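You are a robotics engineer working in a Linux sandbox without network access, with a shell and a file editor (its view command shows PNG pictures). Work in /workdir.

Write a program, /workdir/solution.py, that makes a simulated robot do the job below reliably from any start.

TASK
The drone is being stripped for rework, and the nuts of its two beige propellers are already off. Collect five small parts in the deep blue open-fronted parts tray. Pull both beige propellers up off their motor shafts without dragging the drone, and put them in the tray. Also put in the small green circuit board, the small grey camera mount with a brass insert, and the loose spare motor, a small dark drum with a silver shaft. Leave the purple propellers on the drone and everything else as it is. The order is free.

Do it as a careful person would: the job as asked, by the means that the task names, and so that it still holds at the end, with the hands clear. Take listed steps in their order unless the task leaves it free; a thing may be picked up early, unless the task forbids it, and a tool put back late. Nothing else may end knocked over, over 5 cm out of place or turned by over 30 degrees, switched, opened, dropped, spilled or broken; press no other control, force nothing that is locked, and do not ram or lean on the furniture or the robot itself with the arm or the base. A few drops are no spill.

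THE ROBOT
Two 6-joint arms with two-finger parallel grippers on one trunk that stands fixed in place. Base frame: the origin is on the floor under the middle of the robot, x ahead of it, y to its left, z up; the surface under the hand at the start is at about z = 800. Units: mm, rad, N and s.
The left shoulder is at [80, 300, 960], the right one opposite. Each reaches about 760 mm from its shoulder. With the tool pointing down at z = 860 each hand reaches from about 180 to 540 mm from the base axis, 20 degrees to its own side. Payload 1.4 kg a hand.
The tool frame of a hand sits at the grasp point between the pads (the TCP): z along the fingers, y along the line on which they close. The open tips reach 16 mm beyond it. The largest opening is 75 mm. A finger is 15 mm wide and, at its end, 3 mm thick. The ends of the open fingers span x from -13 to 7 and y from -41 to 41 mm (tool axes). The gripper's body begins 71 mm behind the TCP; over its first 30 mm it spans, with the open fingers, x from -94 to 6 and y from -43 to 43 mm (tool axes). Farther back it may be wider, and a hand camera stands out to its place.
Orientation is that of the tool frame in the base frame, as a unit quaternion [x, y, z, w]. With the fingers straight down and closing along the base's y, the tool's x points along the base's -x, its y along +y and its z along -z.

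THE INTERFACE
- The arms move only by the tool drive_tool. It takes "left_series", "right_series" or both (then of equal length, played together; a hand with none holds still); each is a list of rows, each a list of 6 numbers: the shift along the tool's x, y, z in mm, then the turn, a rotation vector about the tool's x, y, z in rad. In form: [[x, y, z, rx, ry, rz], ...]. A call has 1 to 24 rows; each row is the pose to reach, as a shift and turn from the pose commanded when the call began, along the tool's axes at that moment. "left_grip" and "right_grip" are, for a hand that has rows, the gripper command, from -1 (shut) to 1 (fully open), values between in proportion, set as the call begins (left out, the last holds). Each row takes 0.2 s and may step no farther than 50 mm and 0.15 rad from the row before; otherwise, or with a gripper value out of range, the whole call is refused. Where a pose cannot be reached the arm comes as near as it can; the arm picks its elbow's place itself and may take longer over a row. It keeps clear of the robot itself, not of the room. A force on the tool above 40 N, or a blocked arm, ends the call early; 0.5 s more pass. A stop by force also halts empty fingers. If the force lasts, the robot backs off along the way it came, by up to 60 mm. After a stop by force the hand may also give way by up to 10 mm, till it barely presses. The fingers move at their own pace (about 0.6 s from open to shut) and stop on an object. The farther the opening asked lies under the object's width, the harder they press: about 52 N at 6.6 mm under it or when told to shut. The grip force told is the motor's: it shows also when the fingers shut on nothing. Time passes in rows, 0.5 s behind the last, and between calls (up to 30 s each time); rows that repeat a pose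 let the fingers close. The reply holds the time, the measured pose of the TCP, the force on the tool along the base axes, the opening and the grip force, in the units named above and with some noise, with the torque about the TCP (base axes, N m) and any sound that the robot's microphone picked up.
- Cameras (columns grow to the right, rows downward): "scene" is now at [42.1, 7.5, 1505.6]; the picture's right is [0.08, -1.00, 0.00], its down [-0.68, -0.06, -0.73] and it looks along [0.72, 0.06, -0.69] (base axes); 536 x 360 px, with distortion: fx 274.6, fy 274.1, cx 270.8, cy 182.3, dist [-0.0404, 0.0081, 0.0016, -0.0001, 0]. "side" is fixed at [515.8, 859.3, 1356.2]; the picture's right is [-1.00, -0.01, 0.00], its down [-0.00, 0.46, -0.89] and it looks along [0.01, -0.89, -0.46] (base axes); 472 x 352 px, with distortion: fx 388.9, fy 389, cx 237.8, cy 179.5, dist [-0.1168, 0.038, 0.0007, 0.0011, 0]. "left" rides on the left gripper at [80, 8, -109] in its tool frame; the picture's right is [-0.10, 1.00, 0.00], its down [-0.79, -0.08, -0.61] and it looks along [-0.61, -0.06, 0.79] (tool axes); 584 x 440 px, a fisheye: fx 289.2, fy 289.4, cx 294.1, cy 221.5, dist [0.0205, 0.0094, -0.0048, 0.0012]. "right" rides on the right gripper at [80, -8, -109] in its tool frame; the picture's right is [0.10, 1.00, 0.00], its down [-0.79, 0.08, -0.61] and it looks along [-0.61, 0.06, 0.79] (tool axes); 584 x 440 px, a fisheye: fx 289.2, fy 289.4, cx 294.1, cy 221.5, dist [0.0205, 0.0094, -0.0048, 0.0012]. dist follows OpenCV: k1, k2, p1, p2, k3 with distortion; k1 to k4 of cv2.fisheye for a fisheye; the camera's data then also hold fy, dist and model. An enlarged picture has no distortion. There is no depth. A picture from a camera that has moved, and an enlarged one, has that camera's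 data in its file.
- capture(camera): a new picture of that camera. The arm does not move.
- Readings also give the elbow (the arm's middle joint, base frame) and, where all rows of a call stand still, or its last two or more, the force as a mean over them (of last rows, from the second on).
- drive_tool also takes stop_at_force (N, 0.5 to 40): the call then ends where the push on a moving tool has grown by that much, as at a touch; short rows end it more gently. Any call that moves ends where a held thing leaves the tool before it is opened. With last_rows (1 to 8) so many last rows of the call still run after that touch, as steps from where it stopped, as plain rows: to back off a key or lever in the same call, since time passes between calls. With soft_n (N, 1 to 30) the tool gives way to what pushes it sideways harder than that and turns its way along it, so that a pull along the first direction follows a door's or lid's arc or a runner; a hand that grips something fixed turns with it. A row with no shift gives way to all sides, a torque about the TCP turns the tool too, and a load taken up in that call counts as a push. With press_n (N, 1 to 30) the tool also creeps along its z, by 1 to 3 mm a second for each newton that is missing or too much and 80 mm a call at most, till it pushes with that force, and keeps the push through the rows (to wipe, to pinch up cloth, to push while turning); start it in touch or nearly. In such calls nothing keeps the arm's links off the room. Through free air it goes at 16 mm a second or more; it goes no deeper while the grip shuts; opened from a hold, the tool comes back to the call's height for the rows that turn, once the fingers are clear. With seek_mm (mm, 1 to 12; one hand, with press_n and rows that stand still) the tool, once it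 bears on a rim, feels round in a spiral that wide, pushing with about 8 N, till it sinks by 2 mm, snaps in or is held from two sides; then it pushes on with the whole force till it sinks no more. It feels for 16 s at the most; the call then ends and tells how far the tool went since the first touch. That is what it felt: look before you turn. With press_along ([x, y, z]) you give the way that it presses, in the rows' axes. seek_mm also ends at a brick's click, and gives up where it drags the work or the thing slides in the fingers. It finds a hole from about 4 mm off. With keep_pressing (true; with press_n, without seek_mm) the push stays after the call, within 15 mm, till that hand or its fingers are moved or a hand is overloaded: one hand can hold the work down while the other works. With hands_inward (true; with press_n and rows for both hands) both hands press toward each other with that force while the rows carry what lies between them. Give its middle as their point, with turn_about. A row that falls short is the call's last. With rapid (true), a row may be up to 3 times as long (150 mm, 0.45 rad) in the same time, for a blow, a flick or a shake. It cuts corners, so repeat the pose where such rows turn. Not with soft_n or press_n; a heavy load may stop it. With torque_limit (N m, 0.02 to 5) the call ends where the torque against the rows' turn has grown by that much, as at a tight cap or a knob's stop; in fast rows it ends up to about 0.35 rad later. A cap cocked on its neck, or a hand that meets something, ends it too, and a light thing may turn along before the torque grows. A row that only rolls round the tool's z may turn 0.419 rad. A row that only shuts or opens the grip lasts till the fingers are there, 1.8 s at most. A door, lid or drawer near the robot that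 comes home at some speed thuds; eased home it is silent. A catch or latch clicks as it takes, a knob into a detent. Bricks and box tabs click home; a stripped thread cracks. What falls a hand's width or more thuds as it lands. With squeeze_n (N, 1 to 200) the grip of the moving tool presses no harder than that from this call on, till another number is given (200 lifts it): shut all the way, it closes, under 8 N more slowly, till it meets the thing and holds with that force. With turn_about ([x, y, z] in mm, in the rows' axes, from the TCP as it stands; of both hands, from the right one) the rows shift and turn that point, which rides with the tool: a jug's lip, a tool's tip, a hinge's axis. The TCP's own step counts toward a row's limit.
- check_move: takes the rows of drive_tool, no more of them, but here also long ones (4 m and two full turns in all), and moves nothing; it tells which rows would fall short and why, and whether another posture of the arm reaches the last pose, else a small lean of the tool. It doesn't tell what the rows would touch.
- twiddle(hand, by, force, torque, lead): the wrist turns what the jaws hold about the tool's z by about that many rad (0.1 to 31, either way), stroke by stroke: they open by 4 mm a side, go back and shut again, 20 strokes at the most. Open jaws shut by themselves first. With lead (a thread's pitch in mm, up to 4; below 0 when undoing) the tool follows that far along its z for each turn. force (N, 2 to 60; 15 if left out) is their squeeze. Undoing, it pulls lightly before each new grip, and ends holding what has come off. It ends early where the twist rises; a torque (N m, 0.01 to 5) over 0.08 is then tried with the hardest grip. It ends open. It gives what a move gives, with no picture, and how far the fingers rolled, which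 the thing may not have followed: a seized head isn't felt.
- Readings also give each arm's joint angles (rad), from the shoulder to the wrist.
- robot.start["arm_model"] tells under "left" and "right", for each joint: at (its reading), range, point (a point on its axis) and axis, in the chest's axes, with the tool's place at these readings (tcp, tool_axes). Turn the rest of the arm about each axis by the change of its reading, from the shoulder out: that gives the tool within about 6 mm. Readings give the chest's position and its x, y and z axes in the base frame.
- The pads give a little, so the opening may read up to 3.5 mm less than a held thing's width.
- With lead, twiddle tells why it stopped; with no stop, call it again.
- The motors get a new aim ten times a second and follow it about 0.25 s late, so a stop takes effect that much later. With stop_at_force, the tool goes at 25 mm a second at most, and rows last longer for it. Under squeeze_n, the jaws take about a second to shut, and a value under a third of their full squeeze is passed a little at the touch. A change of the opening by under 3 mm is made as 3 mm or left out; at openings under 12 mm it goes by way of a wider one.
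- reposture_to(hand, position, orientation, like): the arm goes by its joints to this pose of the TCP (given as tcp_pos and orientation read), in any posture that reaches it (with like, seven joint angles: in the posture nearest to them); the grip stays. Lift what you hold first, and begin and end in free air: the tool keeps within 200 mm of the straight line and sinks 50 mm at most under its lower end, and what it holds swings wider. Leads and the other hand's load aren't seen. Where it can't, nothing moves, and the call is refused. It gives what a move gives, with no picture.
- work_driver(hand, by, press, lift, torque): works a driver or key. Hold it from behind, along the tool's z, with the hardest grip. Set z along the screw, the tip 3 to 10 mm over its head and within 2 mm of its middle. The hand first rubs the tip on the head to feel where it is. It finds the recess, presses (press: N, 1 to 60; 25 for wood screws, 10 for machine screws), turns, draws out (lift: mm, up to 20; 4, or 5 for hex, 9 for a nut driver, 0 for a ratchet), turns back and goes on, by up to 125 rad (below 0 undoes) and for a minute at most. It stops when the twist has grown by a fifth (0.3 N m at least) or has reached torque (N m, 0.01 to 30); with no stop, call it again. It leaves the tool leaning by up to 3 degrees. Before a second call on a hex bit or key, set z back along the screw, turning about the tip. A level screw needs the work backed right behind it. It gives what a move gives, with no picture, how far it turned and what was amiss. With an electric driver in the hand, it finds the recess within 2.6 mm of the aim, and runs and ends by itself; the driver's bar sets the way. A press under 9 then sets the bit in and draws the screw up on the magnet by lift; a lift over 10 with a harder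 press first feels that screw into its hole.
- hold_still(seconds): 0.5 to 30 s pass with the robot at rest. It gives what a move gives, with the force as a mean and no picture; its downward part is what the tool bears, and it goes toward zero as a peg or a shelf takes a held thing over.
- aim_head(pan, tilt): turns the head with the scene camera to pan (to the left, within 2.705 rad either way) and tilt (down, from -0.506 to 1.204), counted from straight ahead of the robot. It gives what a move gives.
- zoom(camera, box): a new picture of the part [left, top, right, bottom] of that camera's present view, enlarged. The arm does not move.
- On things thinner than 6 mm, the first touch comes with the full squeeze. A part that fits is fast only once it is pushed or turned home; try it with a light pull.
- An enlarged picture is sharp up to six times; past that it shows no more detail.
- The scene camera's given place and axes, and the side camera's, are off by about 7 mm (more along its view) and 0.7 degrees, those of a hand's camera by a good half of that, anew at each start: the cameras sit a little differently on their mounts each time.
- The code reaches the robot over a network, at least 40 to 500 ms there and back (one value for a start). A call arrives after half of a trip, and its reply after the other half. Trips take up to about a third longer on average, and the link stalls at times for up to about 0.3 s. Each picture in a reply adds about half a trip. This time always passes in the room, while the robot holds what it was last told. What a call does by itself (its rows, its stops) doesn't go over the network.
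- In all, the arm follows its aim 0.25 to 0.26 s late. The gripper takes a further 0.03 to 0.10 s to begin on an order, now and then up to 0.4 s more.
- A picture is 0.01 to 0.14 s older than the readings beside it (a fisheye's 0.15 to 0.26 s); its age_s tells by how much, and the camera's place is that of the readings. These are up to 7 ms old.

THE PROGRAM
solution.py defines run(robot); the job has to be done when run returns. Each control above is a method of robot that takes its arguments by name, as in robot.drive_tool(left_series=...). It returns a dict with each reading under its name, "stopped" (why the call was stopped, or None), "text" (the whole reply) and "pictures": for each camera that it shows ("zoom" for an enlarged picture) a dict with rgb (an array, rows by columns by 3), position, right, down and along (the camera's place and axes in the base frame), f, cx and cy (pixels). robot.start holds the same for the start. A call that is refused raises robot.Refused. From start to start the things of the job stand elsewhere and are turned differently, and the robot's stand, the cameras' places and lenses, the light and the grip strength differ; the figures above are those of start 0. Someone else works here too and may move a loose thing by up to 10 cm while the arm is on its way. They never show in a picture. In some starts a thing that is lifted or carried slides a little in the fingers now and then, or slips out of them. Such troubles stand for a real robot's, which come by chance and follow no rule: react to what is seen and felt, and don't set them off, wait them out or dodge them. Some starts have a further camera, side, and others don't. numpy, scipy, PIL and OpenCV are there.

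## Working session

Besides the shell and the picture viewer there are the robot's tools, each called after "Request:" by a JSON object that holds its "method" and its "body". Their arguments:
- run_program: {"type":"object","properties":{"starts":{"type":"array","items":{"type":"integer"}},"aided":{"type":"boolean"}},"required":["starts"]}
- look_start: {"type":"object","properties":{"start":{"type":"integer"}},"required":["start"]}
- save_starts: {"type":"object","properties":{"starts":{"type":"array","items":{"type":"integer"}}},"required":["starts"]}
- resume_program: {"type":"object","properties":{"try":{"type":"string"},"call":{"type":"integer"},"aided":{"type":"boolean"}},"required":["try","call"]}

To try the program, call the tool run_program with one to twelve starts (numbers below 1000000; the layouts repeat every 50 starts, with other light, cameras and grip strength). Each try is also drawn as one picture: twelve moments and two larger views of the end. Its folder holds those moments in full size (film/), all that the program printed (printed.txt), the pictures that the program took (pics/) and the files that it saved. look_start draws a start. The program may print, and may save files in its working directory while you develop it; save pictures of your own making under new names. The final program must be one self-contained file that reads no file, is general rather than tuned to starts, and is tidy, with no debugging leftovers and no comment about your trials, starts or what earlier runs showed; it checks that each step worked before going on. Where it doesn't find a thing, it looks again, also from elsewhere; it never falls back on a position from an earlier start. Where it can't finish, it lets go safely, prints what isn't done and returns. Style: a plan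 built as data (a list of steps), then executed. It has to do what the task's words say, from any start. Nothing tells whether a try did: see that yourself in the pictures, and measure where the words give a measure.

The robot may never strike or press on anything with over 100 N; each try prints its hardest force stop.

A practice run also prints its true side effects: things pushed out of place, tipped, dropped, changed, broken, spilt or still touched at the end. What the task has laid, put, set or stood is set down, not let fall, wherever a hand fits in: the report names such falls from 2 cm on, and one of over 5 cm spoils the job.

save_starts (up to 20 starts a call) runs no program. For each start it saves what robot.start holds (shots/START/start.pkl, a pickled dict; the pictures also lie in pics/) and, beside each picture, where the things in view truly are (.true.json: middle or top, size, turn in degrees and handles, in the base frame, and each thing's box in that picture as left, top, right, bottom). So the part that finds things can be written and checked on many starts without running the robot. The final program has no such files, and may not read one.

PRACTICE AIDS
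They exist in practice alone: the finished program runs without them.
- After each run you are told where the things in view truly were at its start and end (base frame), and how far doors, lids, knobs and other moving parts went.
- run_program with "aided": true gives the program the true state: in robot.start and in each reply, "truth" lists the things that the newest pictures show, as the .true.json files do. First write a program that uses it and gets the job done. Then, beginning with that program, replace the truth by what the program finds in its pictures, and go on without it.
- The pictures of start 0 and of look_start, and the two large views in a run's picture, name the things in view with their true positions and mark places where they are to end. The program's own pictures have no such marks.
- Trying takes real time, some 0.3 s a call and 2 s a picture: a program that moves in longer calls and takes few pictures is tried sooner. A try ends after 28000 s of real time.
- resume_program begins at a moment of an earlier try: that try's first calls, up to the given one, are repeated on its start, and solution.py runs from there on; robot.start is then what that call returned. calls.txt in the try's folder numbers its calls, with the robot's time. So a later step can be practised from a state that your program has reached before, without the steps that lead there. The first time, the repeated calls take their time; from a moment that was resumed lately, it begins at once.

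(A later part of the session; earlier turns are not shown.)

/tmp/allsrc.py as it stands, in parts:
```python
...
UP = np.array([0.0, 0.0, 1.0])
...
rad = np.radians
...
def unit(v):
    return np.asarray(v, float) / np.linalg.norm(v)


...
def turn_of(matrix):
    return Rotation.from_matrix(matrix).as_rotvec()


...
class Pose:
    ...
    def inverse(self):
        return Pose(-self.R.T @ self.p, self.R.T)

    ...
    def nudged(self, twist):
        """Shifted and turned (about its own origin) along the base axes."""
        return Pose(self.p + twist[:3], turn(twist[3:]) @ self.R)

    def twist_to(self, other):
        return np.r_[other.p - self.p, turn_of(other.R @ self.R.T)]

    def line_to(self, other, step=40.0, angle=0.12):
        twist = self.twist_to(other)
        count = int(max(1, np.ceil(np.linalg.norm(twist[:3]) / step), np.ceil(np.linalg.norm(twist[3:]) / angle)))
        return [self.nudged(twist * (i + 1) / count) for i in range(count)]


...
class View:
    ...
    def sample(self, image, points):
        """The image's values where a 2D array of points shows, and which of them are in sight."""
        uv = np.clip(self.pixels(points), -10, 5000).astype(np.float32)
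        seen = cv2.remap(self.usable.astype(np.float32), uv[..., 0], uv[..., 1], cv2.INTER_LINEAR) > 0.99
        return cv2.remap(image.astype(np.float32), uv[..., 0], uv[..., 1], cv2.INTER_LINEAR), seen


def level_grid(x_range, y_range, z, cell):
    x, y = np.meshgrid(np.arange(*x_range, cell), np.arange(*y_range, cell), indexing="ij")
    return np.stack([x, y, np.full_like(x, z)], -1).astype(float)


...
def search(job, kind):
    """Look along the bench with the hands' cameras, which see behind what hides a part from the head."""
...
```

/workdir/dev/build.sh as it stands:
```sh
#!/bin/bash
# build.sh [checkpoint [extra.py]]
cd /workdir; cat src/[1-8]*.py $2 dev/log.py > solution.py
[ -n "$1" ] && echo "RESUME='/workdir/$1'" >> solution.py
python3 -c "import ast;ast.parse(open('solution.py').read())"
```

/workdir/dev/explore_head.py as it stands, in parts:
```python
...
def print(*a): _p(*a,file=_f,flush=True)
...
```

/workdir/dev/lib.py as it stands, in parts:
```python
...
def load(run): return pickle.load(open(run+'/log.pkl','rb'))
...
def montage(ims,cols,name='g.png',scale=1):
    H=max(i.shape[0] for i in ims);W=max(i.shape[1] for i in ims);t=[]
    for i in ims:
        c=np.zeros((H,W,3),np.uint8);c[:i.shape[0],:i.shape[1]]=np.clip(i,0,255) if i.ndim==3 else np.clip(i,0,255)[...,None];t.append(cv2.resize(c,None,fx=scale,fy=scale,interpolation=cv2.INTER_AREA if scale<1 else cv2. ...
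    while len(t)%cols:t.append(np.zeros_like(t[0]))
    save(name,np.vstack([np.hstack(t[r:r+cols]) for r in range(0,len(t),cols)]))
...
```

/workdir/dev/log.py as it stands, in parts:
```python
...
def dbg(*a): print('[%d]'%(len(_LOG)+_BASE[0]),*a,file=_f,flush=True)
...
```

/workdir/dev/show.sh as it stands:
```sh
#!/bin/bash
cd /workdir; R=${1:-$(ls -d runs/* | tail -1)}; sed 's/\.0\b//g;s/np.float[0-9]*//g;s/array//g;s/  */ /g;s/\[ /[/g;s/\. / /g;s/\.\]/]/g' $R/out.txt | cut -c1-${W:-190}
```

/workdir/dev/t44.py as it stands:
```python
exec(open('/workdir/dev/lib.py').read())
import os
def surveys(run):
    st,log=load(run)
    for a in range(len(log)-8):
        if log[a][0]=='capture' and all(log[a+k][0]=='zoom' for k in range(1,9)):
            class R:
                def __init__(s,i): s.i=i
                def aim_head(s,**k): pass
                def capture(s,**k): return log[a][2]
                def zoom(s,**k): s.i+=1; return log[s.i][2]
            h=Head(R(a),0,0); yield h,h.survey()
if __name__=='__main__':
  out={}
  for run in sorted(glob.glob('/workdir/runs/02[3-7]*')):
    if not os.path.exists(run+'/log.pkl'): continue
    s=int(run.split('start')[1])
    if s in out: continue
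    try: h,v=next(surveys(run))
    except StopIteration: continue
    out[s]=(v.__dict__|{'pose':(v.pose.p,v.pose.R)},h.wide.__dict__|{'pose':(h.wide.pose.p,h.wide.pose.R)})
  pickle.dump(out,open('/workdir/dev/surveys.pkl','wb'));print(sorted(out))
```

```bash
cd /workdir; for s in 69 58; do echo == $s; W=130 dev/show.sh runs/028_start$s | grep -v "glide\|fix\|survey" | awk '/STEP pull the left/{f=1} /set down/{f=0} f' | head -48; done
```

```text
== 69
[238] STEP pull the left beige propeller off 500.6
[255] pressed -0.9 [0.7 1 -1.7 0.5 -1.3 0.7] [-0.3 0.9 -0 ] [0.7 0.2 -0.7]
[255] holding [-2.4, -1, 4.9] T[718, -172, 853, 116, 0]
[255] blade left [-27.3 36.4 6.4] pitch 19 x [-0.1 1 -0.2] gap 26
[262] at [-0.1 -0.7 -0 -0 0 0.3] T[667, -81, 842, -91, 0] T[718, -171, 853, 116, 0]
[263] shut 0.7 [-0.1 -0.8 -0.3 -0.5 0 0.3] T[667, -81, 842, -91, 0] T[719, -171, 853, 116, 0]
[264] lift [0.3 -0 0.3 0 0.1 -0.2] 0.7 T[667, -81, 842, -91, 0] T[719, -171, 853, 116, 0]
[265] lift [0.4 0.1 1.1 -0.5 1 0.4] 0.7 T[667, -81, 842, -91, 0] T[719, -171, 853, 116, 0]
[266] lift [0.9 0.1 2.9 -0.7 2.1 0.5] 0.7 T[668, -81, 843, -91, 1] T[719, -171, 854, 116, 0]
[267] lift [1.1 -0.1 3.3 -0.9 2.7 0.4] 1 T[668, -80, 843, -91, 0] T[719, -171, 854, 116, 0]
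[268] lift [1.5 -0.2 5.3 -1 3.8 0.4] 1 T[669, -80, 845, -91, 1] T[720, -171, 855, 116, 1]
[269] lift [1.4 -0.2 7.2 -1.2 5.2 -0 ] 1 T[668, -81, 846, -91, 1] T[720, -172, 855, 116, 1]
[270] lift [1.3 -1.4 12.3 -1 6.3 -0.3] 1.4 T[668, -82, 850, -91, 2] T[719, -173, 857, 116, 2]
[271] eased [0.7 -2 3.9 -2.4 5.4 1 ] T[669, -80, 845, -91, 1] T[720, -171, 855, 116, 1]
[272] TEXT heard: pop
[274] released T[668, -80, 844, -91, 0] T[719, -171, 853, 116, 0]
[276] released T[719, -171, 853, 116, 0]
[276] TROUBLE the left propeller does not come off
[289] STEP pull the left beige propeller off 583
[305] pressed -0 [2.1 1.3 -0.8 0.1 -1.5 0.3] [-0.3 0.9 -0 ] [0.7 0.2 -0.7]
[305] holding [-0.9, 0, 4.3] T[719, -171, 853, 116, 0]
[305] blade left [-27.4 36.3 6.4] pitch 19 x [-0.1 1 -0.2] gap 26
[312] at [-1.9 -1.6 0.8 -0.4 -0.5 -0.1] T[668, -80, 844, -91, 0] T[720, -171, 853, 116, 0]
[313] shut 0.7 [-0.8 -2.1 3.3 -0.2 -0.3 0 ] T[668, -80, 844, -91, 1] T[720, -171, 853, 116, 0]
[314] lift [-0.1 -0 0.6 -0 0.8 0.2] 0.7 T[668, -80, 844, -91, 1] T[720, -170, 853, 116, 0]
[315] lift [0.4 0 1.7 0.3 1.6 0 ] 0.7 T[669, -80, 844, -91, 2] T[720, -170, 853, 116, 0]
[316] lift [0.7 0.5 1.2 0 2.8 -0 ] 0.7 T[668, -80, 842, -91, 3] T[720, -170, 853, 116, 0]
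[317] lift [0.1 0.5 2.4 0.2 3.6 0.2] 0.7 T[668, -80, 843, -91, 4] T[720, -170, 853, 116, 0]
[318] lift [0.2 0.7 5.8 0.4 4.8 0.1] 0.7 T[668, -80, 845, -91, 5] T[720, -170, 853, 116, 0]
[319] lift [-0.3 1 7.3 0.5 6.4 0 ] 0.7 T[667, -80, 846, -91, 7] T[719, -170, 853, 116, 0]
[320] lift [-0.2 0.6 8.1 0.4 7.2 -0.3] 0.7 T[667, -80, 845, -92, 8] T[719, -170, 853, 116, 0]
[321] lift [-1.9 -0.2 12.7 0.3 9.4 -0.4] 0.7 T[665, -81, 849, -92, 9] T[718, -170, 855, 117, 1]
[322] lift [-1.7 -0.4 16 0.3 10 -0.5] 0.7 T[665, -82, 852, -92, 10] T[718, -171, 857, 117, 2]
[323] lift [-1.8 -1 20 0.4 11.5 -0.8] 0.7 T[664, -83, 854, -92, 11] T[718, -171, 858, 117, 3]
[324] lift [-2.5 -1.5 23.1 0.6 12.8 -1 ] 0.7 T[663, -83, 857, -93, 12] T[717, -172, 859, 118, 3]
[325] lift [-2 -1.8 26 0.6 12.8 -1 ] 0.7 T[663, -84, 860, -93, 12] T[718, -172, 861, 118, 4]
[326] lift [-1.5 -1.7 27.7 0.8 12.8 -1.1] 0.7 T[663, -84, 861, -93, 12] T[718, -172, 862, 118, 5]
[327] lift [-1.6 -1.6 27.7 0.7 12.9 -1.1] 0.7 T[663, -84, 861, -93, 12] T[718, -172, 861, 118, 5]
[328] lift [-1.3 -2.2 31.6 0.9 13.4 -1.6] 0.7 T[663, -85, 864, -94, 12] T[718, -173, 864, 118, 6]
[331] released T[717, -168, 853, 118, 0]
[331] STEP put the second propeller in the tray 664.4
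== 58
[148] STEP pull the left beige propeller off 254
[165] pressed -0.4 [1.7 -0.2 -1.4 0.9 -1.1 0.5] [-0.4 0.9 -0 ] [0.7 0.3 -0.7]
[165] holding [0.1, -1.9, 5] T[769, -122, 853, 116, 0]
[165] blade left [-27.1 36.5 6.4] pitch 19 x [-0.1 1 -0.2] gap 26
[173] at [-1.3 -0.8 1.1 -0.4 -0.2 0.2] T[717, -32, 842, -91, 0] T[769, -122, 853, 116, 0]
[174] shut 0.7 [-1.3 -0.7 1.1 -0.7 0 0.5] T[717, -32, 842, -91, 0] T[769, -122, 853, 116, 0]
[175] lift [0.1 -0 0.3 -0.2 0.5 0.1] 0.7 T[717, -32, 842, -91, 0] T[769, -122, 853, 116, 0]
[176] lift [0.5 -0.1 1.4 -0.5 1 0.2] 0.8 T[718, -32, 842, -91, 0] T[770, -122, 853, 116, 0]
[177] lift [1.3 0.1 3 -0.3 2.1 0.1] 0.8 T[718, -32, 843, -91, 1] T[770, -122, 854, 116, 0]
[178] lift [1.9 -0.3 4.4 -0.6 3.2 0 ] 1 T[719, -31, 845, -91, 1] T[771, -122, 854, 116, 1]
[179] lift [1.8 -0.8 5.1 -1 3.7 0 ] 1.1 T[719, -31, 845, -91, 1] T[771, -122, 854, 116, 1]
[180] lift [2 -0.8 8.7 -0.8 5.3 -0.2] 1.3 T[719, -32, 847, -91, 2] T[770, -123, 856, 116, 1]
[181] lift [1.7 -1.6 10.6 -0.8 6.4 -0.5] 1.4 T[719, -33, 850, -92, 2] T[770, -123, 857, 116, 2]
[182] lift [1.5 -2.1 14.7 -0.9 7.1 -0.6] 1.5 T[718, -33, 852, -92, 3] T[770, -124, 859, 116, 3]
[183] eased [0.9 -1.8 6.6 -2.5 6.1 1 ] T[720, -31, 846, -91, 1] T[771, -122, 855, 116, 1]
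[186] released T[719, -30, 843, -89, 0] T[770, -121, 854, 116, 0]
[188] released T[770, -121, 854, 116, 1]
[188] TROUBLE the left propeller does not come off
[201] STEP pull the left beige propeller off 325.8
[217] pressed 0.3 [3.4 -0.5 -0.5 0.1 -1.2 0.2] [-0.4 0.9 -0 ] [0.7 0.3 -0.7]
[217] holding [-11.3, -0.5, 4.7] T[770, -121, 854, 116, 0]
[217] blade left [-28.7 35.3 6.4] pitch 19 x [-0.1 1 -0.2] gap 26
[224] at [-1.9 -1.1 -0.4 0 -0.2 0 ] T[719, -30, 843, -88, 0] T[770, -121, 853, 116, 0]
[225] shut 0.7 [-0.9 -1.1 2.5 -0.3 -0.8 0.4] T[719, -30, 843, -88, 0] T[771, -121, 854, 116, 0]
[226] lift [0.2 -0.1 0.4 -0.5 0.9 0.2] 0.8 T[719, -30, 843, -88, 0] T[771, -121, 854, 116, 0]
[227] lift [-0 0.1 0.7 -0.8 1.6 0.2] 0.8 T[719, -30, 843, -88, 0] T[771, -121, 854, 116, 0]
[228] TEXT heard: pop
[228] lift [0.7 0.5 4.4 -0.3 3.4 0.4] 0.7 T[719, -29, 845, -88, 3] T[770, -120, 854, 116, 1]
[229] lift [1 0.7 4.6 0.6 2.9 -0.1] 0.7 T[719, -29, 844, -88, 3] T[770, -120, 854, 116, 1]
[230] lift [-0.1 0.8 4.7 0.4 2.6 -0.3] 0.7 T[718, -29, 845, -89, 3] T[770, -120, 853, 116, 0]
[231] lift [-0.6 0.7 5.3 0.3 2.1 -0.4] 0.7 T[718, -29, 845, -89, 3] T[770, -120, 853, 116, 0]
[232] lift [-0.6 0.6 5.7 0.5 1.7 -0.7] 0.7 T[718, -29, 845, -89, 2] T[770, -120, 853, 116, 0]
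[233] lift [-0.3 0.6 7.4 0.4 1.7 -0.7] 0.7 T[718, -29, 847, -89, 2] T[770, -120, 853, 116, 0]
[234] lift [-0.3 0.3 12.5 0.4 1.2 -0.6] 0.7 T[719, -29, 853, -89, 2] T[770, -120, 853, 116, 0]
[235] lift [-0.1 0.3 15.6 0.4 0.9 -0.5] 0.7 T[719, -29, 856, -89, 2] T[770, -120, 853, 116, 0]
[236] lift [-0.7 -0.2 16.5 0.5 0.9 -0.5] 0.7 T[719, -29, 857, -89, 2] T[770, -120, 853, 116, 0]
[237] lift [-0 0.7 21 0.2 0.5 -0.1] 0.7 T[719, -28, 862, -88, 1] T[770, -120, 853, 116, 0]
[238] lift [-0.2 -0.4 26.6 0.2 0.3 -0.2] 0.7 T[720, -28, 868, -88, 1] T[770, -120, 853, 116, 0]
[239] lift [0.9 1.4 30.7 0.1 -0 0.3] 0.7 T[720, -28, 872, -88, 1] T[770, -120, 853, 116, 0]
[242] released T[770, -120, 853, 116, 0]
[242] STEP put the second propeller in the tray 389.1
```

```bash
cd /workdir; cat > dev/t54.py <<'E'
exec(open('/workdir/dev/lib.py').read())
st,log=load('/workdir/runs/028_start58')
ims=[]
for i,(n,k,o) in enumerate(log):
    if 155<i<173 and n=='capture' and k['camera']!='scene': ims.append(o['pictures'][k['camera']]['rgb']);print(i,k)
exec(open('/workdir/dev/t44.py').read().split("if __name__")[0])
h,v=list(surveys('/workdir/runs/028_start58'))[2]
g=level_grid((640,860),(-270,30),830,.5);ims.append(v.sample(v.rgb,g)[0][::-1,::-1]*1.3)
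zs=[o['pictures']['zoom']['rgb'] for n,k,o in log[:20] if n=='zoom'];ims.append(zs[5])
montage(ims,2,scale=1)
E
python3 dev/t54.py
```

```text
159 {'camera': 'right'}
161 {'camera': 'right'}
167 {'camera': 'left'}
169 {'camera': 'left'}
```

View /workdir/view/g.png

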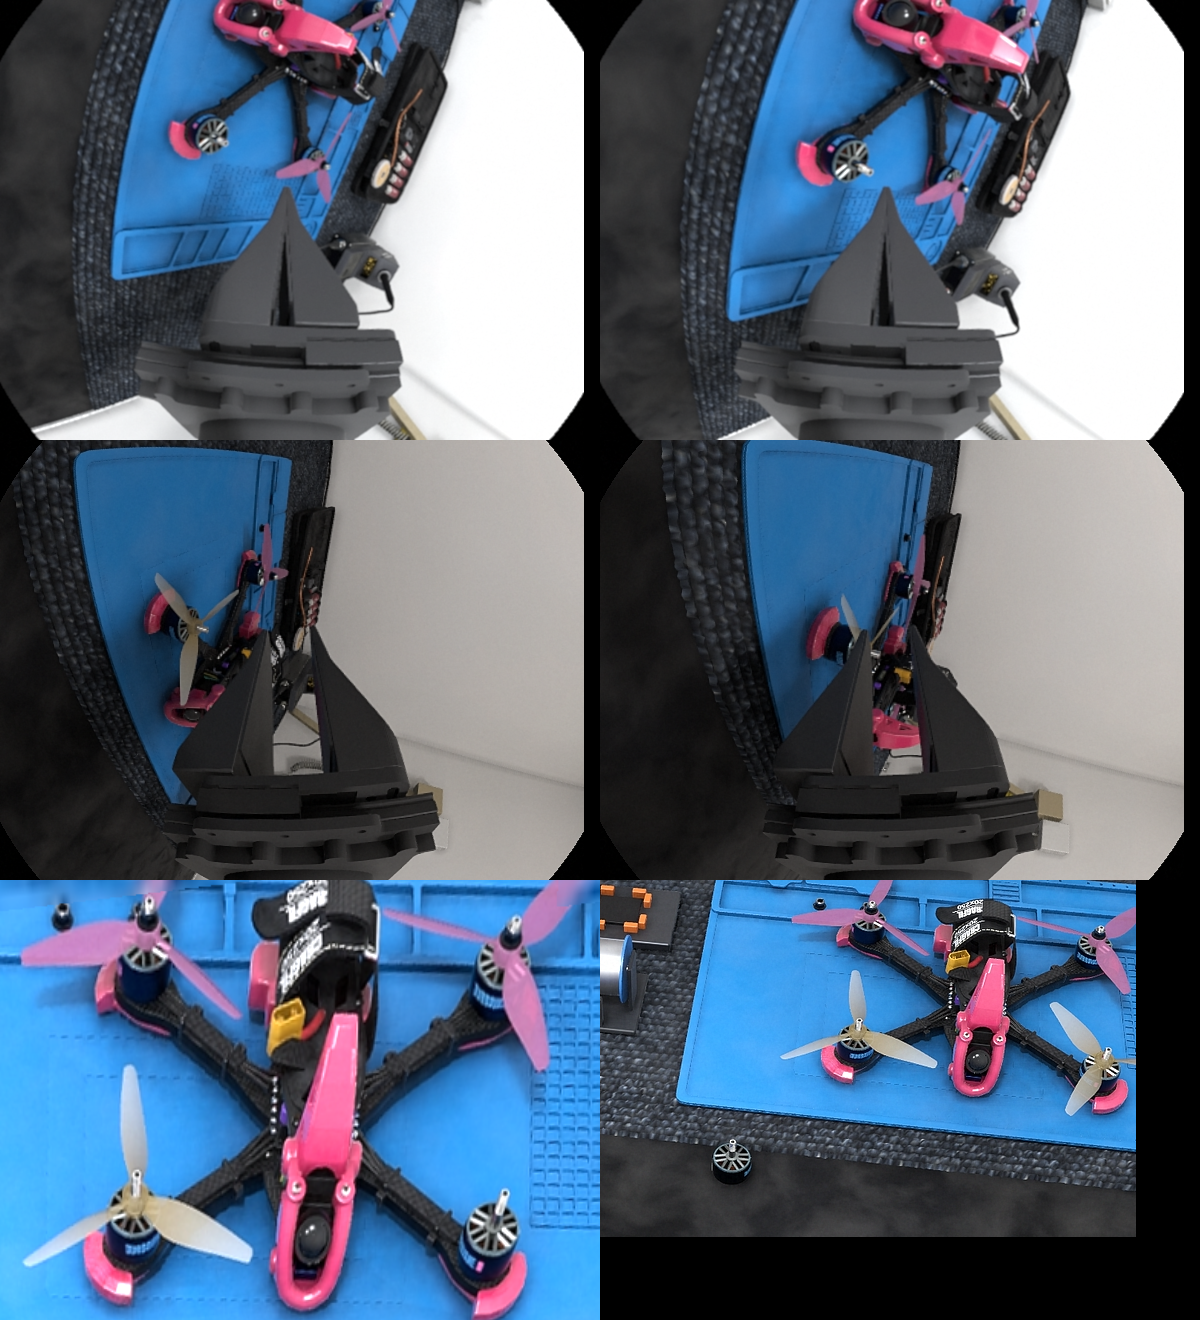

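```bash
cd /workdir; sed -n '172,177p' runs/028_start58/calls.txt | cut -c1-150; python3 - <<'E'
exec(open('/workdir/dev/lib.py').read())
st,log=load('/workdir/runs/028_start58')
for t in log[173][2]['truth']:
    if t['name'] in('propeller','racing drone','front left motor','front right motor'): print(t)
E
cat > dev/x_pry.py <<'E'

def run(robot):
    side='left'
    def rd(o): return Pose(np.array(o[side+'_tcp_pos']),Rotation.from_quat(o[side+'_orientation']).as_matrix())
    start=rd(robot.start); state={'cmd':start,'pop':False}
    def tr(o,name,near):
        ts=[t for t in o.get('truth',[]) if t['name']==name]
        t=min(ts,key=lambda t:np.linalg.norm(np.array(t['centre'])-near)) if ts else None
        return t and [*t['centre'],t['yaw'],t['tilt']]
    def go(tw,label):
        goal=start.nudged(np.array(tw,float))
        rows=[state['cmd'].inverse()@p for p in state['cmd'].line_to(goal,3,0.03)]
        o=robot.drive_tool(left_series=[np.r_[s.p,turn_of(s.R)].tolist() for s in rows][:24])
        state['cmd']=goal
        dbg(label,start.twist_to(rd(o))*[1,1,1,57,57,57],o['left_gripper_width'],o['left_force'],o['left_torque'],tr(o,'propeller',start.p),tr(o,'racing drone',start.p))
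        if 'pop' in str(o.get('heard')): state['pop']=True
    z=start.R[:,2];b=unit(np.cross(z,-UP))
    dbg('z',z,'b',b)
    for name,axis in EXP(z,b):
        for deg in (4,8,12,16,0):
            go(np.r_[0,0,LIFT*(deg>0),rad(deg)*axis],f'{name} {deg}')
            if state['pop']: return
LIFT=6
def EXP(z,b): return (('roll+',z),('roll-',-z),('rock+',b),('rock-',-b*.6))
E
dev/build.sh "" dev/x_pry.py
```

```text
172 292.5 s drive_tool
173 294.3 s drive_tool
174 296.5 s drive_tool
175 297.4 s drive_tool
176 298.4 s drive_tool
177 299.4 s drive_tool
{'name': 'propeller', 'centre': [717.0, -32.0, 842.0], 'size': [114.0, 104.0, 7.0], 'yaw': -91.0, 'tilt': 0, 'foot_top_z': [838.0, 846.0]}
{'name': 'propeller', 'centre': [418.0, 252.0, 815.0], 'size': [102.0, 114.0, 7.0], 'yaw': -84.0, 'tilt': 5, 'foot_top_z': [806.0, 825.0]}
{'name': 'front left motor', 'centre': [699.0, -210.0, 831.0], 'handles': [[699.0, -210.0, 830.0]], 'moves': 'turns', 'axis': [0.0, 0.0, 1.0], 'pivot': [699.0, -210.0, 824.0], 'now': -1.6, 'shut_open': [0.0, 360.0]}
{'name': 'front right motor', 'centre': [704.0, -30.0, 831.0], 'handles': [[704.0, -30.0, 830.0]], 'moves': 'turns', 'axis': [0.0, 0.0, 1.0], 'pivot': [704.0, -30.0, 824.0], 'now': -0.9, 'shut_open': [0.0, 360.0]}
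{'name': 'racing drone', 'centre': [769.0, -122.0, 853.0], 'size': [273.0, 255.0, 92.0], 'yaw': 116.0, 'tilt': 0, 'foot_top_z': [807.0, 899.0]}
{'name': 'propeller', 'centre': [827.0, -206.0, 842.0], 'size': [110.0, 111.0, 7.0], 'yaw': -90.0, 'tilt': 0, 'foot_top_z': [838.0, 845.0]}
{'name': 'propeller', 'centre': [849.0, -26.0, 842.0], 'size': [111.0, 110.0, 7.0], 'yaw': -90.0, 'tilt': 0, 'foot_top_z': [838.0, 846.0]}
```

Request:
{"method": "resume_program", "body": {"try": "028_start58", "call": 174, "aided": true}}

```text
start 58: the program ran to its end; ended at 324 s after 20 calls; force stops 0; side effects: motor fl is still touched; prop fr is still touched; picture: runs/029_start58/film.png
truly, at the start (base frame, mm): propeller middle [716.0, -32.0, 842.0], turned -90.0 degrees; parts bin middle [401.0, 251.0, 862.0], turned 162.0 degrees; propeller middle [696.0, -224.0, 842.0], turned -90.0 degrees; spare motor middle [590.0, 51.0, 802.0], turned 11.0 degrees; circuit board middle [469.0, -123.0, 801.0], turned -143.0 degrees; printed camera mount middle [442.0, 12.0, 807.0], turned -28.0 degrees; circuit board middle [650.0, 290.0, 806.0], turned -82.0 degrees; brass insert middle [442.0, 12.0, 817.0], slid to 0.0 (shut 0.0, open 5.0); battery pack middle [660.0, 450.0, 824.0], turned -90.0 degrees; front left motor middle [698.0, -211.0, 831.0], turned to 0.0 degrees (shut 0.0, open 360.0); spare motor's bell middle [590.0, 51.0, 811.0], turned to -0.0 degrees (shut 0.0, open 360.0); black wire of the red pack middle [663.0, 525.0, 817.0]; solder reel middle [745.0, 170.0, 843.0], turned to -0.0 degrees (shut 0.0, open 360.0); solder dispenser middle [736.0, 170.0, 829.0], turned -90.0 degrees; plug of the red pack middle [660.0, 577.0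, 809.0], turned 0.0 degrees; battery pack middle [740.0, 480.0, 824.0], turned -90.0 degrees
truly, at the end (base frame, mm): propeller middle [720.0, -25.0, 842.0], turned -92.0 degrees; parts bin middle [401.0, 251.0, 862.0], turned 162.0 degrees; propeller middle [418.0, 252.0, 815.0], turned -84.0 degrees; circuit board middle [407.0, 250.0, 808.0], turned 162.0 degrees; printed camera mount middle [415.0, 282.0, 811.0], turned -18.0 degrees; front left motor middle [702.0, -203.0, 831.0], turned to 23.9 degrees (shut 0.0, open 360.0); front right motor middle [707.0, -23.0, 831.0], turned to -1.8 degrees (shut 0.0, open 360.0); racing drone middle [772.0, -115.0, 855.0], turned 116.0 degrees; propeller nut middle [838.0, -207.0, 852.0], turned -90.0 degrees; propeller middle [830.0, -198.0, 845.0], turned -90.0 degrees; front battery strap middle [794.0, -116.0, 867.0], turned to -0.0 degrees (shut -12.0, open 35.0); rear left motor middle [838.0, -207.0, 834.0], turned to 0.0 degrees (shut 0.0, open 360.0); silicone work mat middle [799.0, -125.0, 808.0], turned -90.0 degrees; propeller middle [851.0, -19.0, 845.0], turned -90.0 degrees; propeller nut middle [842.0, -26.0, 852.0], turned -90.0 degrees; rear right motor middle [843.0, -26.0, 834.0], turned to 0.0 degrees (shut 0.0, open 360.0)
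truly, parts that move: brass insert slides from 0 (shut) to 5 (open) mm: 0 at the start, 0 to 0 on the way, 0 at the end; front left motor turns from 0 (shut) to 360 (open) degrees: 0 at the start, -3.2 to 28.5 on the way, 23.9 at the end; spare motor's bell turns from 0 (shut) to 360 (open) degrees: -0 at the start, -0 to 0.2 on the way, 0.2 at the end; solder reel turns from 0 (shut) to 360 (open) degrees: -0 at the start, -0 to -0 on the way, -0 at the end; front right motor turns from 0 (shut) to 360 (open) degrees: 0 at the start, -2.9 to 3.6 on the way, -1.8 at the end; front battery strap turns from -12 (shut) to 35 (open) degrees: -0 at the start, -0.1 to 0.1 on the way, -0 at the end; rear left motor turns from 0 (shut) to 360 (open) degrees: 0 at the start, 0 to 0 on the way, 0 at the end; rear right motor turns from 0 (shut) to 360 (open) degrees: 0 at the start, 0 to 0 on the way, 0 at the end
```

```bash
cd /workdir; dev/show.sh runs/029_start58
```

```text
[0] z [0.9 0 -0.3] b [-0 1 0]
[1] roll+ 4 [2.1 0.1 4.5 2.2 -0.6 -0.8] 0.7 [2.1, -1.5, 0.8] [-0.32, -0.26, 0.04] [719, -32, 846, -92, 1] [770, -122, 855, 116, 1]
[2] roll+ 8 [3.2 -0.7 8.3 4.6 -1 -1.8] 0.8 [-2.7, 2.3, 2.3] [-0.41, -0.23, 0.01] [720, -32, 849, -92, 2] [771, -123, 857, 116, 2]
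[3] roll+ 12 [5.2 -1 13.7 7.4 -1.9 -3 ] 1 [5.7, -4.7, -0.9] [-0.63, -0.07, -0.08] [722, -33, 853, -93, 4] [772, -124, 859, 115, 3]
[4] roll+ 16 [5.7 -1.6 15.6 9.7 -2.6 -4 ] 1.3 [-2, 1.7, 0.9] [-0.72, -0.1, 0.07] [722, -33, 856, -94, 4] [772, -125, 860, 115, 4]
[5] roll+ 0 [2.8 0.4 1.8 0.7 -0.7 -0.7] 0.7 [-8.3, 6, 2.6] [-0.04, -0.15, -0.07] [720, -32, 844, -93, 1] [771, -122, 854, 116, 1]
[6] roll- 4 [1.4 0.2 -0.2 -1.2 0.1 0.3] 0.8 [-5.3, 3.7, 1.5] [0.3, -0.19, -0.08] [719, -31, 842, -92, 1] [770, -121, 854, 116, 1]
[7] roll- 8 [2 1.3 0.1 -2.7 0.3 1.1] 0.8 [-4, 2.3, -1.5] [0.59, -0.13, 0.08] [719, -31, 842, -91, 1] [770, -121, 854, 116, 1]
[8] roll- 12 [1.5 1.4 -0.2 -4.6 0.2 1.8] 1.3 [8.4, -6.2, -0.5] [0.82, 0.12, -0.01] [719, -30, 842, -91, 1] [771, -121, 854, 116, 1]
[9] roll- 16 [-0.3 0.7 -0.8 -8 0.5 3.3] 1.7 [0.5, -0.7, -0.3] [0.81, 0.13, -0.14] [719, -29, 842, -88, 1] [772, -119, 855, 117, 1]
[10] roll- 0 [0.4 0.3 3 -0.3 -0.3 0.4] 0.7 [-9.4, 5.6, 2.8] [-0.18, -0.19, -0.2] [720, -30, 845, -88, 1] [772, -120, 854, 117, 1]
[11] rock+ 4 [1.5 0.1 6.7 -0.9 2.3 0.9] 0.8 [-5.4, 3.1, -0.2] [-0.18, -0.58, 0.02] [721, -29, 847, -87, 1] [773, -120, 856, 116, 1]
[12] rock+ 8 [4.7 1 11.4 -1.5 5.5 1.1] 1.3 [-11.8, 9.1, 0.4] [-0.18, -0.71, -0.04] [725, -28, 851, -87, 2] [776, -120, 858, 116, 2]
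[13] rock+ 12 [6.7 1.2 15.2 -1.6 9.4 1.2] 1.7 [-4.8, 3.6, 2.1] [-0.17, -0.71, -0.02] [728, -27, 856, -88, 4] [777, -119, 861, 115, 3]
[14] TEXT left hand out of reach, approached as far as the arm can: row 3 (row 3: the arm is stretched; short by 3 mm and 0.035 rad)
[14] rock+ 16 [7.1 2.3 12.7 -2.2 10 1 ] 1.8 [-0.7, 1, 0.1] [-0.24, -0.73, 0.04] [727, -27, 851, -89, 3] [777, -119, 858, 115, 2]
[15] rock+ 0 [4.6 3.7 -0.4 0.6 -2.7 -0.9] 0.7 [9.3, -5.4, -1] [0.08, 0.17, 0.1] [723, -26, 843, -93, 1] [773, -117, 855, 115, 1]
[16] rock- 4 [3.1 4 -0.7 1.4 -4.2 -1.1] 0.8 [6.9, -3.5, 0.2] [0.02, 0.23, -0.02] [722, -26, 843, -93, 2] [773, -116, 855, 116, 2]
[17] rock- 8 [0.7 4 -0.8 1.5 -5.9 -1 ] 0.8 [8.2, -6.1, -1.5] [0.16, 0.41, 0.14] [719, -26, 844, -93, 3] [771, -115, 857, 116, 3]
[18] rock- 12 [-0.4 4.7 -1.9 2.1 -7.4 -1.2] 0.8 [-4.3, 3.6, 3.5] [-0.05, 0.42, 0] [718, -25, 844, -93, 4] [769, -115, 859, 116, 4]
[19] rock- 16 [-1.3 5.1 -3 2.5 -9.8 -1 ] 1 [-6, 4.2, 4.2] [-0.01, 0.49, -0.06] [717, -25, 845, -93, 6] [768, -115, 861, 116, 6]
[20] rock- 0 [1.2 4.6 -1.1 1.2 -3.5 -0.4] 0.8 [0.9, 0.1, 0] [0, 0.16, 0.02] [720, -25, 842, -92, 1] [772, -115, 855, 116, 1]
```

```bash
cd /workdir; cat > dev/t55.py <<'E'
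exec(open('/workdir/dev/lib.py').read())
import re
for run in sorted(glob.glob(sys.argv[1])):
    st,log=load(run);seqs=[];side=None
    for l in open(run+'/out.txt'):
        m=re.match(r'\[(\d+)\] (blade|lift|shut) (\S+)',l)
        if not m: continue
        if m[2]=='blade': side=m[3];flip=float(re.search(r'x \[\s*\S+\s+(\S+)',l)[1])
        if m[2]=='shut': cur=[side,flip if side else 0,int(m[1])-1,[]];seqs.append(cur)
        if m[2]=='lift': cur[3].append(int(m[1])-1)
    for side,flip,i0,ls in seqs:
        if not ls: continue
        o0=log[i0][2];pop=next((i for i in [i0]+ls if 'pop' in str(log[i][2].get('heard'))),None)
        ls=[i for i in ls if pop is None or i<pop][:12]
        dz=lambda o:[t for t in o['truth'] if t['name']=='racing drone'][0]['centre'][2]-853
        print(run[-7:],side[0],'%+d'%np.sign(flip),'pop' if pop else 'NO ',len(ls),'Fz',np.array([log[i][2][side+'_force'][2] for i in [i0]+ls]).round().astype(int),'rise',np.array([log[i][2][side+'_tcp_pos'][2]-o0[side+'_tcp_pos'][2] for i in ls[-2:]]),'T',np.array(log[([i0]+ls)[-1]][2][side+'_torque'])[:2]*10,'dz',dz(log[([i0]+ls)[-1]][2]))
E
python3 dev/t55.py '/workdir/runs/02[78]*' | sed 's/  */ /g' | sort -k2,2 -s
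```

```text
start50 l +1 pop 2 Fz [ 2 0 -1] rise [0.4 0.8] T [ 0.6 -3.2] dz 0.0
start51 l +1 pop 2 Fz [ 2 0 -2] rise [0.1 0.9] T [ 1.4 -4.8] dz 0.0
start52 l +1 pop 4 Fz [ 2 -1 -2 -2 -3] rise [1.2 1.5] T [ 0.2 -3.9] dz 0.0
start53 l +1 pop 4 Fz [ 2 2 -1 -2 -3] rise [1.8 2. ] T [-0.9 -4.9] dz 0.0
start54 l +1 pop 7 Fz [ 1 0 -2 -3 -4 -6 -6 -5] rise [7.3 8.1] T [-1.8 -6.7] dz 3.0
start55 l +1 pop 5 Fz [ 2 0 0 -2 -5 -3] rise [2.3 2.6] T [-1.6 -6.5] dz 0.0
start56 l -1 NO 12 Fz [ 2 -1 -2 -3 -3 -3 -2 -3 -1 -3 -2 -4 -3] rise [2. 3.4] T [-3. -0.8] dz 1.0
start56 l -1 NO 12 Fz [ 2 -3 -1 -1 -2 -2 -2 -2 -2 -3 -3 -3 -3] rise [2.9 3.2] T [-2.8 -0.4] dz 0.0
start56 l -1 pop 10 Fz [ 2 -1 -1 -3 -4 -5 -5 -5 -5 -4 -4] rise [6.4 6.4] T [-1.4 -6.1] dz 3.0
start57 l +1 pop 3 Fz [ 1 0 -1 -4] rise [0.7 1.2] T [ 0.4 -3.8] dz 0.0
start66 l +1 pop 2 Fz [3 0 0] rise [0.3 1.1] T [-0.5 -5.1] dz 0.0
start69 l +1 pop 4 Fz [ 2 1 0 -2 -2] rise [1.7 2.3] T [-1. -6.5] dz 0.0
start75 l +1 pop 4 Fz [ 1 1 -1 -3 -3] rise [2.4 2.4] T [-1. -5.2] dz 0.0
start76 l +1 pop 4 Fz [ 2 0 0 -1 -3] rise [1.4 1.5] T [ 0.1 -4.9] dz 1.0
start52 l +1 pop 4 Fz [ 2 3 -1 -3 -2] rise [1.4 1.4] T [ 1.2 -4. ] dz 0.0
start53 l +1 pop 4 Fz [ 2 1 0 -2 -2] rise [0.9 2.1] T [-0.4 -5.4] dz 0.0
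start56 l -1 pop 6 Fz [ 2 -1 -2 -4 -3 -5 -4] rise [6.5 8.4] T [-1.3 -6.7] dz 4.0
start58 l +1 NO 8 Fz [ 2 0 -3 -2 -2 -5 -5 -1 -5] rise [10.9 15. ] T [-1.6 -6.4] dz 6.0
start58 l +1 pop 2 Fz [2 0 0] rise [0.5 0.8] T [-2. -3.8] dz 1.0
start59 l +1 pop 3 Fz [ 2 0 -1 0] rise [0.5 3. ] T [ 0.9 -2.9] dz 1.0
start60 l +1 pop 2 Fz [ 1 -1 -2] rise [0.9 1. ] T [-1.5 -2.4] dz 0.0
start62 l +1 pop 8 Fz [ 2 1 0 -2 -3 -3 -4 -3 -5] rise [2.5 3.4] T [-1.5 -2.5] dz 1.0
start64 l +1 pop 4 Fz [ 0 0 0 -2 -3] rise [0.8 1.2] T [-1.3 -6.4] dz 0.0
start65 l +1 pop 2 Fz [ 0 -2 -1] rise [0.6 0.7] T [-0.8 -2.9] dz 0.0
start66 l +1 pop 2 Fz [ 1 -1 -2] rise [0.8 1.5] T [-0.3 -3.3] dz 0.0
start69 l +1 NO 7 Fz [ 2 0 -2 -2 -4 -3 -4 -5] rise [ 7. 12.] T [-1.2 -6.7] dz 4.0
start69 l +1 NO 12 Fz [ 1 0 -1 -3 -2 -4 -1 -3 -2 -4 -3 -3 -2] rise [22.3 25.3] T [-0.5 -3.4] dz 8.0
start50 r +1 pop 0 Fz [3] rise [] T [ 0. -0.3] dz 0.0
start51 r -1 pop 6 Fz [ 1 0 -2 -2 -2 -4 -5] rise [3.7 5.5] T [ 0.6 -3.7] dz 2.0
start52 r +1 pop 7 Fz [ 2 -3 -3 -4 -6 -4 -6 -7] rise [4. 5.] T [ 0.6 -5.4] dz 1.0
start53 r -1 pop 8 Fz [ 2 1 -2 -2 -3 -5 -2 -4 -3] rise [6. 8.5] T [ 1.5 -5.3] dz 3.0
start54 r -1 pop 4 Fz [ 2 -2 -3 -5 -6] rise [1.8 2.8] T [ 1.1 -4.4] dz 1.0
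start55 r -1 pop 6 Fz [ 1 -1 -3 0 -3 -4 -4] rise [3.2 5.2] T [ 0.4 -4.7] dz 2.0
start56 r -1 pop 5 Fz [ 1 0 -3 -2 -4 -5] rise [2.2 3.6] T [ 2.1 -3.6] dz 2.0
start57 r +1 pop 7 Fz [ 2 -2 -2 -3 -3 -4 -5 -5] rise [1.6 2.7] T [ 0.5 -5.3] dz 0.0
start66 r -1 pop 5 Fz [ 2 -1 -2 -6 -6 -5] rise [2.5 1.6] T [ 0.9 -4.3] dz 0.0
start69 r -1 pop 4 Fz [ 2 -2 -3 -3 -7] rise [1.5 2.3] T [ 0.9 -4.1] dz 0.0
start75 r -1 pop 7 Fz [ 1 0 -2 -2 -4 -2 -3 -3] rise [6.8 8.2] T [ 1.8 -5.7] dz 4.0
start76 r -1 pop 5 Fz [ 2 0 -1 -4 -4 -4] rise [3.4 4.5] T [ 3.7 -5. ] dz 2.0
start52 r +1 pop 4 Fz [ 3 -3 -3 -5 -6] rise [2.1 3.1] T [ 0.9 -4.6] dz 1.0
start53 r +1 pop 6 Fz [ 2 0 -1 -3 -3 -4 -5] rise [1.6 2.3] T [-0.3 -4.9] dz 0.0
start56 r +1 pop 5 Fz [ 3 0 -2 -2 -4 -7] rise [3.3 4.5] T [-0.1 -4.8] dz 2.0
start58 r +1 pop 5 Fz [ 1 -2 -2 -4 -5 -6] rise [1.8 2. ] T [-0.4 -3.7] dz 0.0
start59 r -1 pop 6 Fz [ 2 0 -2 -4 -4 -4 -5] rise [4.9 6.6] T [ 0.8 -5. ] dz 2.0
start60 r +1 pop 6 Fz [ 2 -2 -1 -3 -4 -4 -5] rise [1.1 1.8] T [-0.2 -4.1] dz 0.0
start62 r +1 pop 4 Fz [ 2 -1 -1 -4 -6] rise [0.8 1.9] T [-0.6 -4.2] dz 0.0
start64 r +1 pop 6 Fz [ 2 -1 -4 -5 -3 -3 -4] rise [2.5 2.9] T [ 0.3 -5. ] dz 1.0
start65 r +1 pop 0 Fz [2] rise [] T [0. 0.3] dz 0.0
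start66 r +1 pop 5 Fz [ 2 -2 -3 -4 -5 -4] rise [1.6 1.5] T [ 0.4 -4.1] dz 0.0
start69 r +1 pop 4 Fz [ 1 -3 -2 -4 -6] rise [1.4 2.3] T [-0.5 -4.6] dz 1.0
```

```bash
cd /workdir; python3 - <<'E'
s=open('/workdir/dev/x_pry.py').read()
i=s.index("    for name,axis in EXP")
open('/workdir/dev/x_pry2.py','w').write(s[:i]+'''    X=np.array([1.,0,0]);Y=np.array([0,1.,0])
    for c in range(1,14):
        go(np.r_[0,0,4*c,rad(min(c,8)*ROLL)*-X+rad(min(c,8)*ROCK)*Y],f'c{c}')
        if state['pop']: break
    go(np.r_[0,0,12,0,0,0],'level')
    for h in (18,24,30,36,45): go(np.r_[0,0,h,0,0,0],f'h{h}')
ROLL,ROCK=1.5,0.0
''')
E
dev/build.sh "" dev/x_pry2.py
```

```text
(no output)
```

Request:
{"method": "resume_program", "body": {"try": "028_start58", "call": 174, "aided": true}}

```text
start 58: the program ran to its end; ended at 311 s after 13 calls; force stops 0; side effects: motor fl is still touched; prop fr is still touched; picture: runs/030_start58/film.png
truly, at the start (base frame, mm): propeller middle [716.0, -32.0, 842.0], turned -90.0 degrees; parts bin middle [401.0, 251.0, 862.0], turned 162.0 degrees; propeller middle [696.0, -224.0, 842.0], turned -90.0 degrees; spare motor middle [590.0, 51.0, 802.0], turned 11.0 degrees; circuit board middle [469.0, -123.0, 801.0], turned -143.0 degrees; printed camera mount middle [442.0, 12.0, 807.0], turned -28.0 degrees; circuit board middle [650.0, 290.0, 806.0], turned -82.0 degrees; brass insert middle [442.0, 12.0, 817.0], slid to 0.0 (shut 0.0, open 5.0); battery pack middle [660.0, 450.0, 824.0], turned -90.0 degrees; front left motor middle [698.0, -211.0, 831.0], turned to 0.0 degrees (shut 0.0, open 360.0); spare motor's bell middle [590.0, 51.0, 811.0], turned to -0.0 degrees (shut 0.0, open 360.0);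 black wire of the red pack middle [663.0, 525.0, 817.0]; solder reel middle [745.0, 170.0, 843.0], turned to -0.0 degrees (shut 0.0, open 360.0); solder dispenser middle [736.0, 170.0, 829.0], turned -90.0 degrees; plug of the red pack middle [660.0, 577.0, 809.0], turned 0.0 degrees; battery pack middle [740.0, 480.0, 824.0], turned -90.0 degrees
truly, at the end (base frame, mm): propeller middle [716.0, -30.0, 857.0], turned -92.0 degrees; parts bin middle [401.0, 251.0, 862.0], turned 162.0 degrees; propeller middle [418.0, 252.0, 815.0], turned -84.0 degrees; circuit board middle [407.0, 250.0, 808.0], turned 162.0 degrees; printed camera mount middle [415.0, 282.0, 811.0], turned -18.0 degrees; front left motor middle [700.0, -208.0, 831.0], turned to -0.6 degrees (shut 0.0, open 360.0); front right motor middle [703.0, -28.0, 831.0], turned to -6.4 degrees (shut 0.0, open 360.0); racing drone middle [770.0, -119.0, 853.0], turned 117.0 degrees; front battery strap middle [792.0, -120.0, 865.0], turned to -0.0 degrees (shut -12.0, open 35.0); propeller nut middle [836.0, -211.0, 848.0], turned -90.0 degrees; propeller middle [828.0, -203.0, 842.0], turned -90.0 degrees; rear left motor middle [836.0, -211.0, 831.0], turned to 0.0 degrees (shut 0.0, open 360.0); silicone work mat middle [799.0, -125.0, 808.0], turned -90.0 degrees; rear battery strap middle [818.0, -114.0, 865.0], turned to -0.0 degrees (shut -12.0, open 35.0); propeller nut middle [839.0, -30.0, 848.0], turned -90.0 degrees; propeller middle [848.0, -23.0, 842.0], turned -90.0 degrees
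truly, parts that move: brass insert slides from 0 (shut) to 5 (open) mm: 0 at the start, 0 to 0 on the way, 0 at the end; front left motor turns from 0 (shut) to 360 (open) degrees: 0 at the start, -1.6 to 0 on the way, -0.6 at the end; spare motor's bell turns from 0 (shut) to 360 (open) degrees: -0 at the start, -0 to -0 on the way, -0 at the end; solder reel turns from 0 (shut) to 360 (open) degrees: -0 at the start, -0 to -0 on the way, -0 at the end; front right motor turns from 0 (shut) to 360 (open) degrees: -0.9 at the start, -6.4 to -0.9 on the way, -6.4 at the end; front battery strap turns from -12 (shut) to 35 (open) degrees: -0.1 at the start, -0.1 to -0 on the way, -0 at the end; rear left motor turns from 0 (shut) to 360 (open) degrees: 0 at the start, 0 to 0 on the way, 0 at the end; rear battery strap turns from -12 (shut) to 35 (open) degrees: 0 at the start, 0 to 0 on the way, -0 at the end
```

```bash
cd /workdir; dev/show.sh
```

```text
[0] z [0.9 0 -0.3] b [-0 1 0]
[1] c1 [0.3 0 0.5 -0.3 -0.2 -0 ] 0.7 [2.6, -1.8, -1.3] [0.04, -0.2, -0.01] [717, -32, 842, -91, 0] [769, -122, 853, 116, 0]
[2] c2 [0.3 0.1 0.2 -0.9 -0.1 -0.1] 0.7 [6.2, -6.4, 0.1] [0.06, -0.17, 0.01] [717, -32, 842, -91, 0] [769, -122, 853, 116, 0]
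[3] c3 [0.7 0.6 0.3 -1.3 0.3 -0.6] 0.8 [8.1, -5.8, -2.9] [0.29, -0.08, 0.12] [717, -32, 842, -92, 0] [769, -122, 853, 116, 0]
[4] c4 [1.2 1 0.4 -1.9 0.5 -1.3] 0.8 [4.1, -3.5, -2.4] [0.42, -0.13, 0.12] [717, -32, 842, -93, 0] [769, -122, 853, 116, 0]
[5] c5 [0 1.7 0.5 -2.7 1.5 -1.6] 0.8 [0.4, -0.1, -1.2] [0.5, -0.15, 0.09] [716, -32, 842, -93, 0] [769, -121, 853, 117, 0]
[6] c6 [-0.7 1.8 0.9 -3.3 2.1 -1.8] 0.8 [8.9, -5.6, -3.7] [0.64, -0.12, 0.11] [715, -32, 842, -93, 0] [768, -120, 853, 117, 0]
[7] TEXT heard: pop
[7] c7 [-2 2.1 5.2 -7.3 2 -0.6] 0.7 [4.9, -2, -3.2] [0.04, 0.07, -0.11] [714, -31, 849, -92, 8] [768, -119, 853, 118, 0]
[8] level [0.5 1.8 10 1 0.8 -0.2] 0.7 [-14.2, 10.2, 3.9] [-0.17, -0.05, -0.12] [718, -30, 851, -91, 2] [770, -120, 853, 117, 0]
[9] h18 [0.3 1.5 10.8 1 0.8 -0.3] 0.7 [-3.4, 3.2, 0.3] [-0.04, -0.01, -0.04] [718, -30, 851, -91, 2] [770, -120, 853, 117, 0]
[10] h24 [-0.1 1.7 10.6 1.1 0.9 -0.3] 0.7 [3, -2.2, -0.3] [-0.05, -0.01, 0.01] [717, -30, 850, -91, 2] [770, -120, 853, 117, 0]
[11] h30 [-0.1 2 10.3 1.2 1 -0.3] 0.7 [-4.5, 2.7, -0.7] [-0.12, -0.08, 0.07] [717, -30, 849, -91, 2] [770, -120, 853, 117, 0]
[12] h36 [-0.2 1.4 15.7 1.3 1.2 -0.4] 0.7 [4.4, -3.6, -2.2] [-0.05, -0.05, 0] [717, -30, 854, -91, 3] [770, -120, 853, 117, 0]
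[13] h45 [-0.5 1.7 20.3 1.4 1.7 -0.6] 0.7 [-4.8, 3.3, -1.2] [-0.11, -0.08, 0.02] [716, -30, 858, -92, 3] [770, -119, 853, 117, 0]
```

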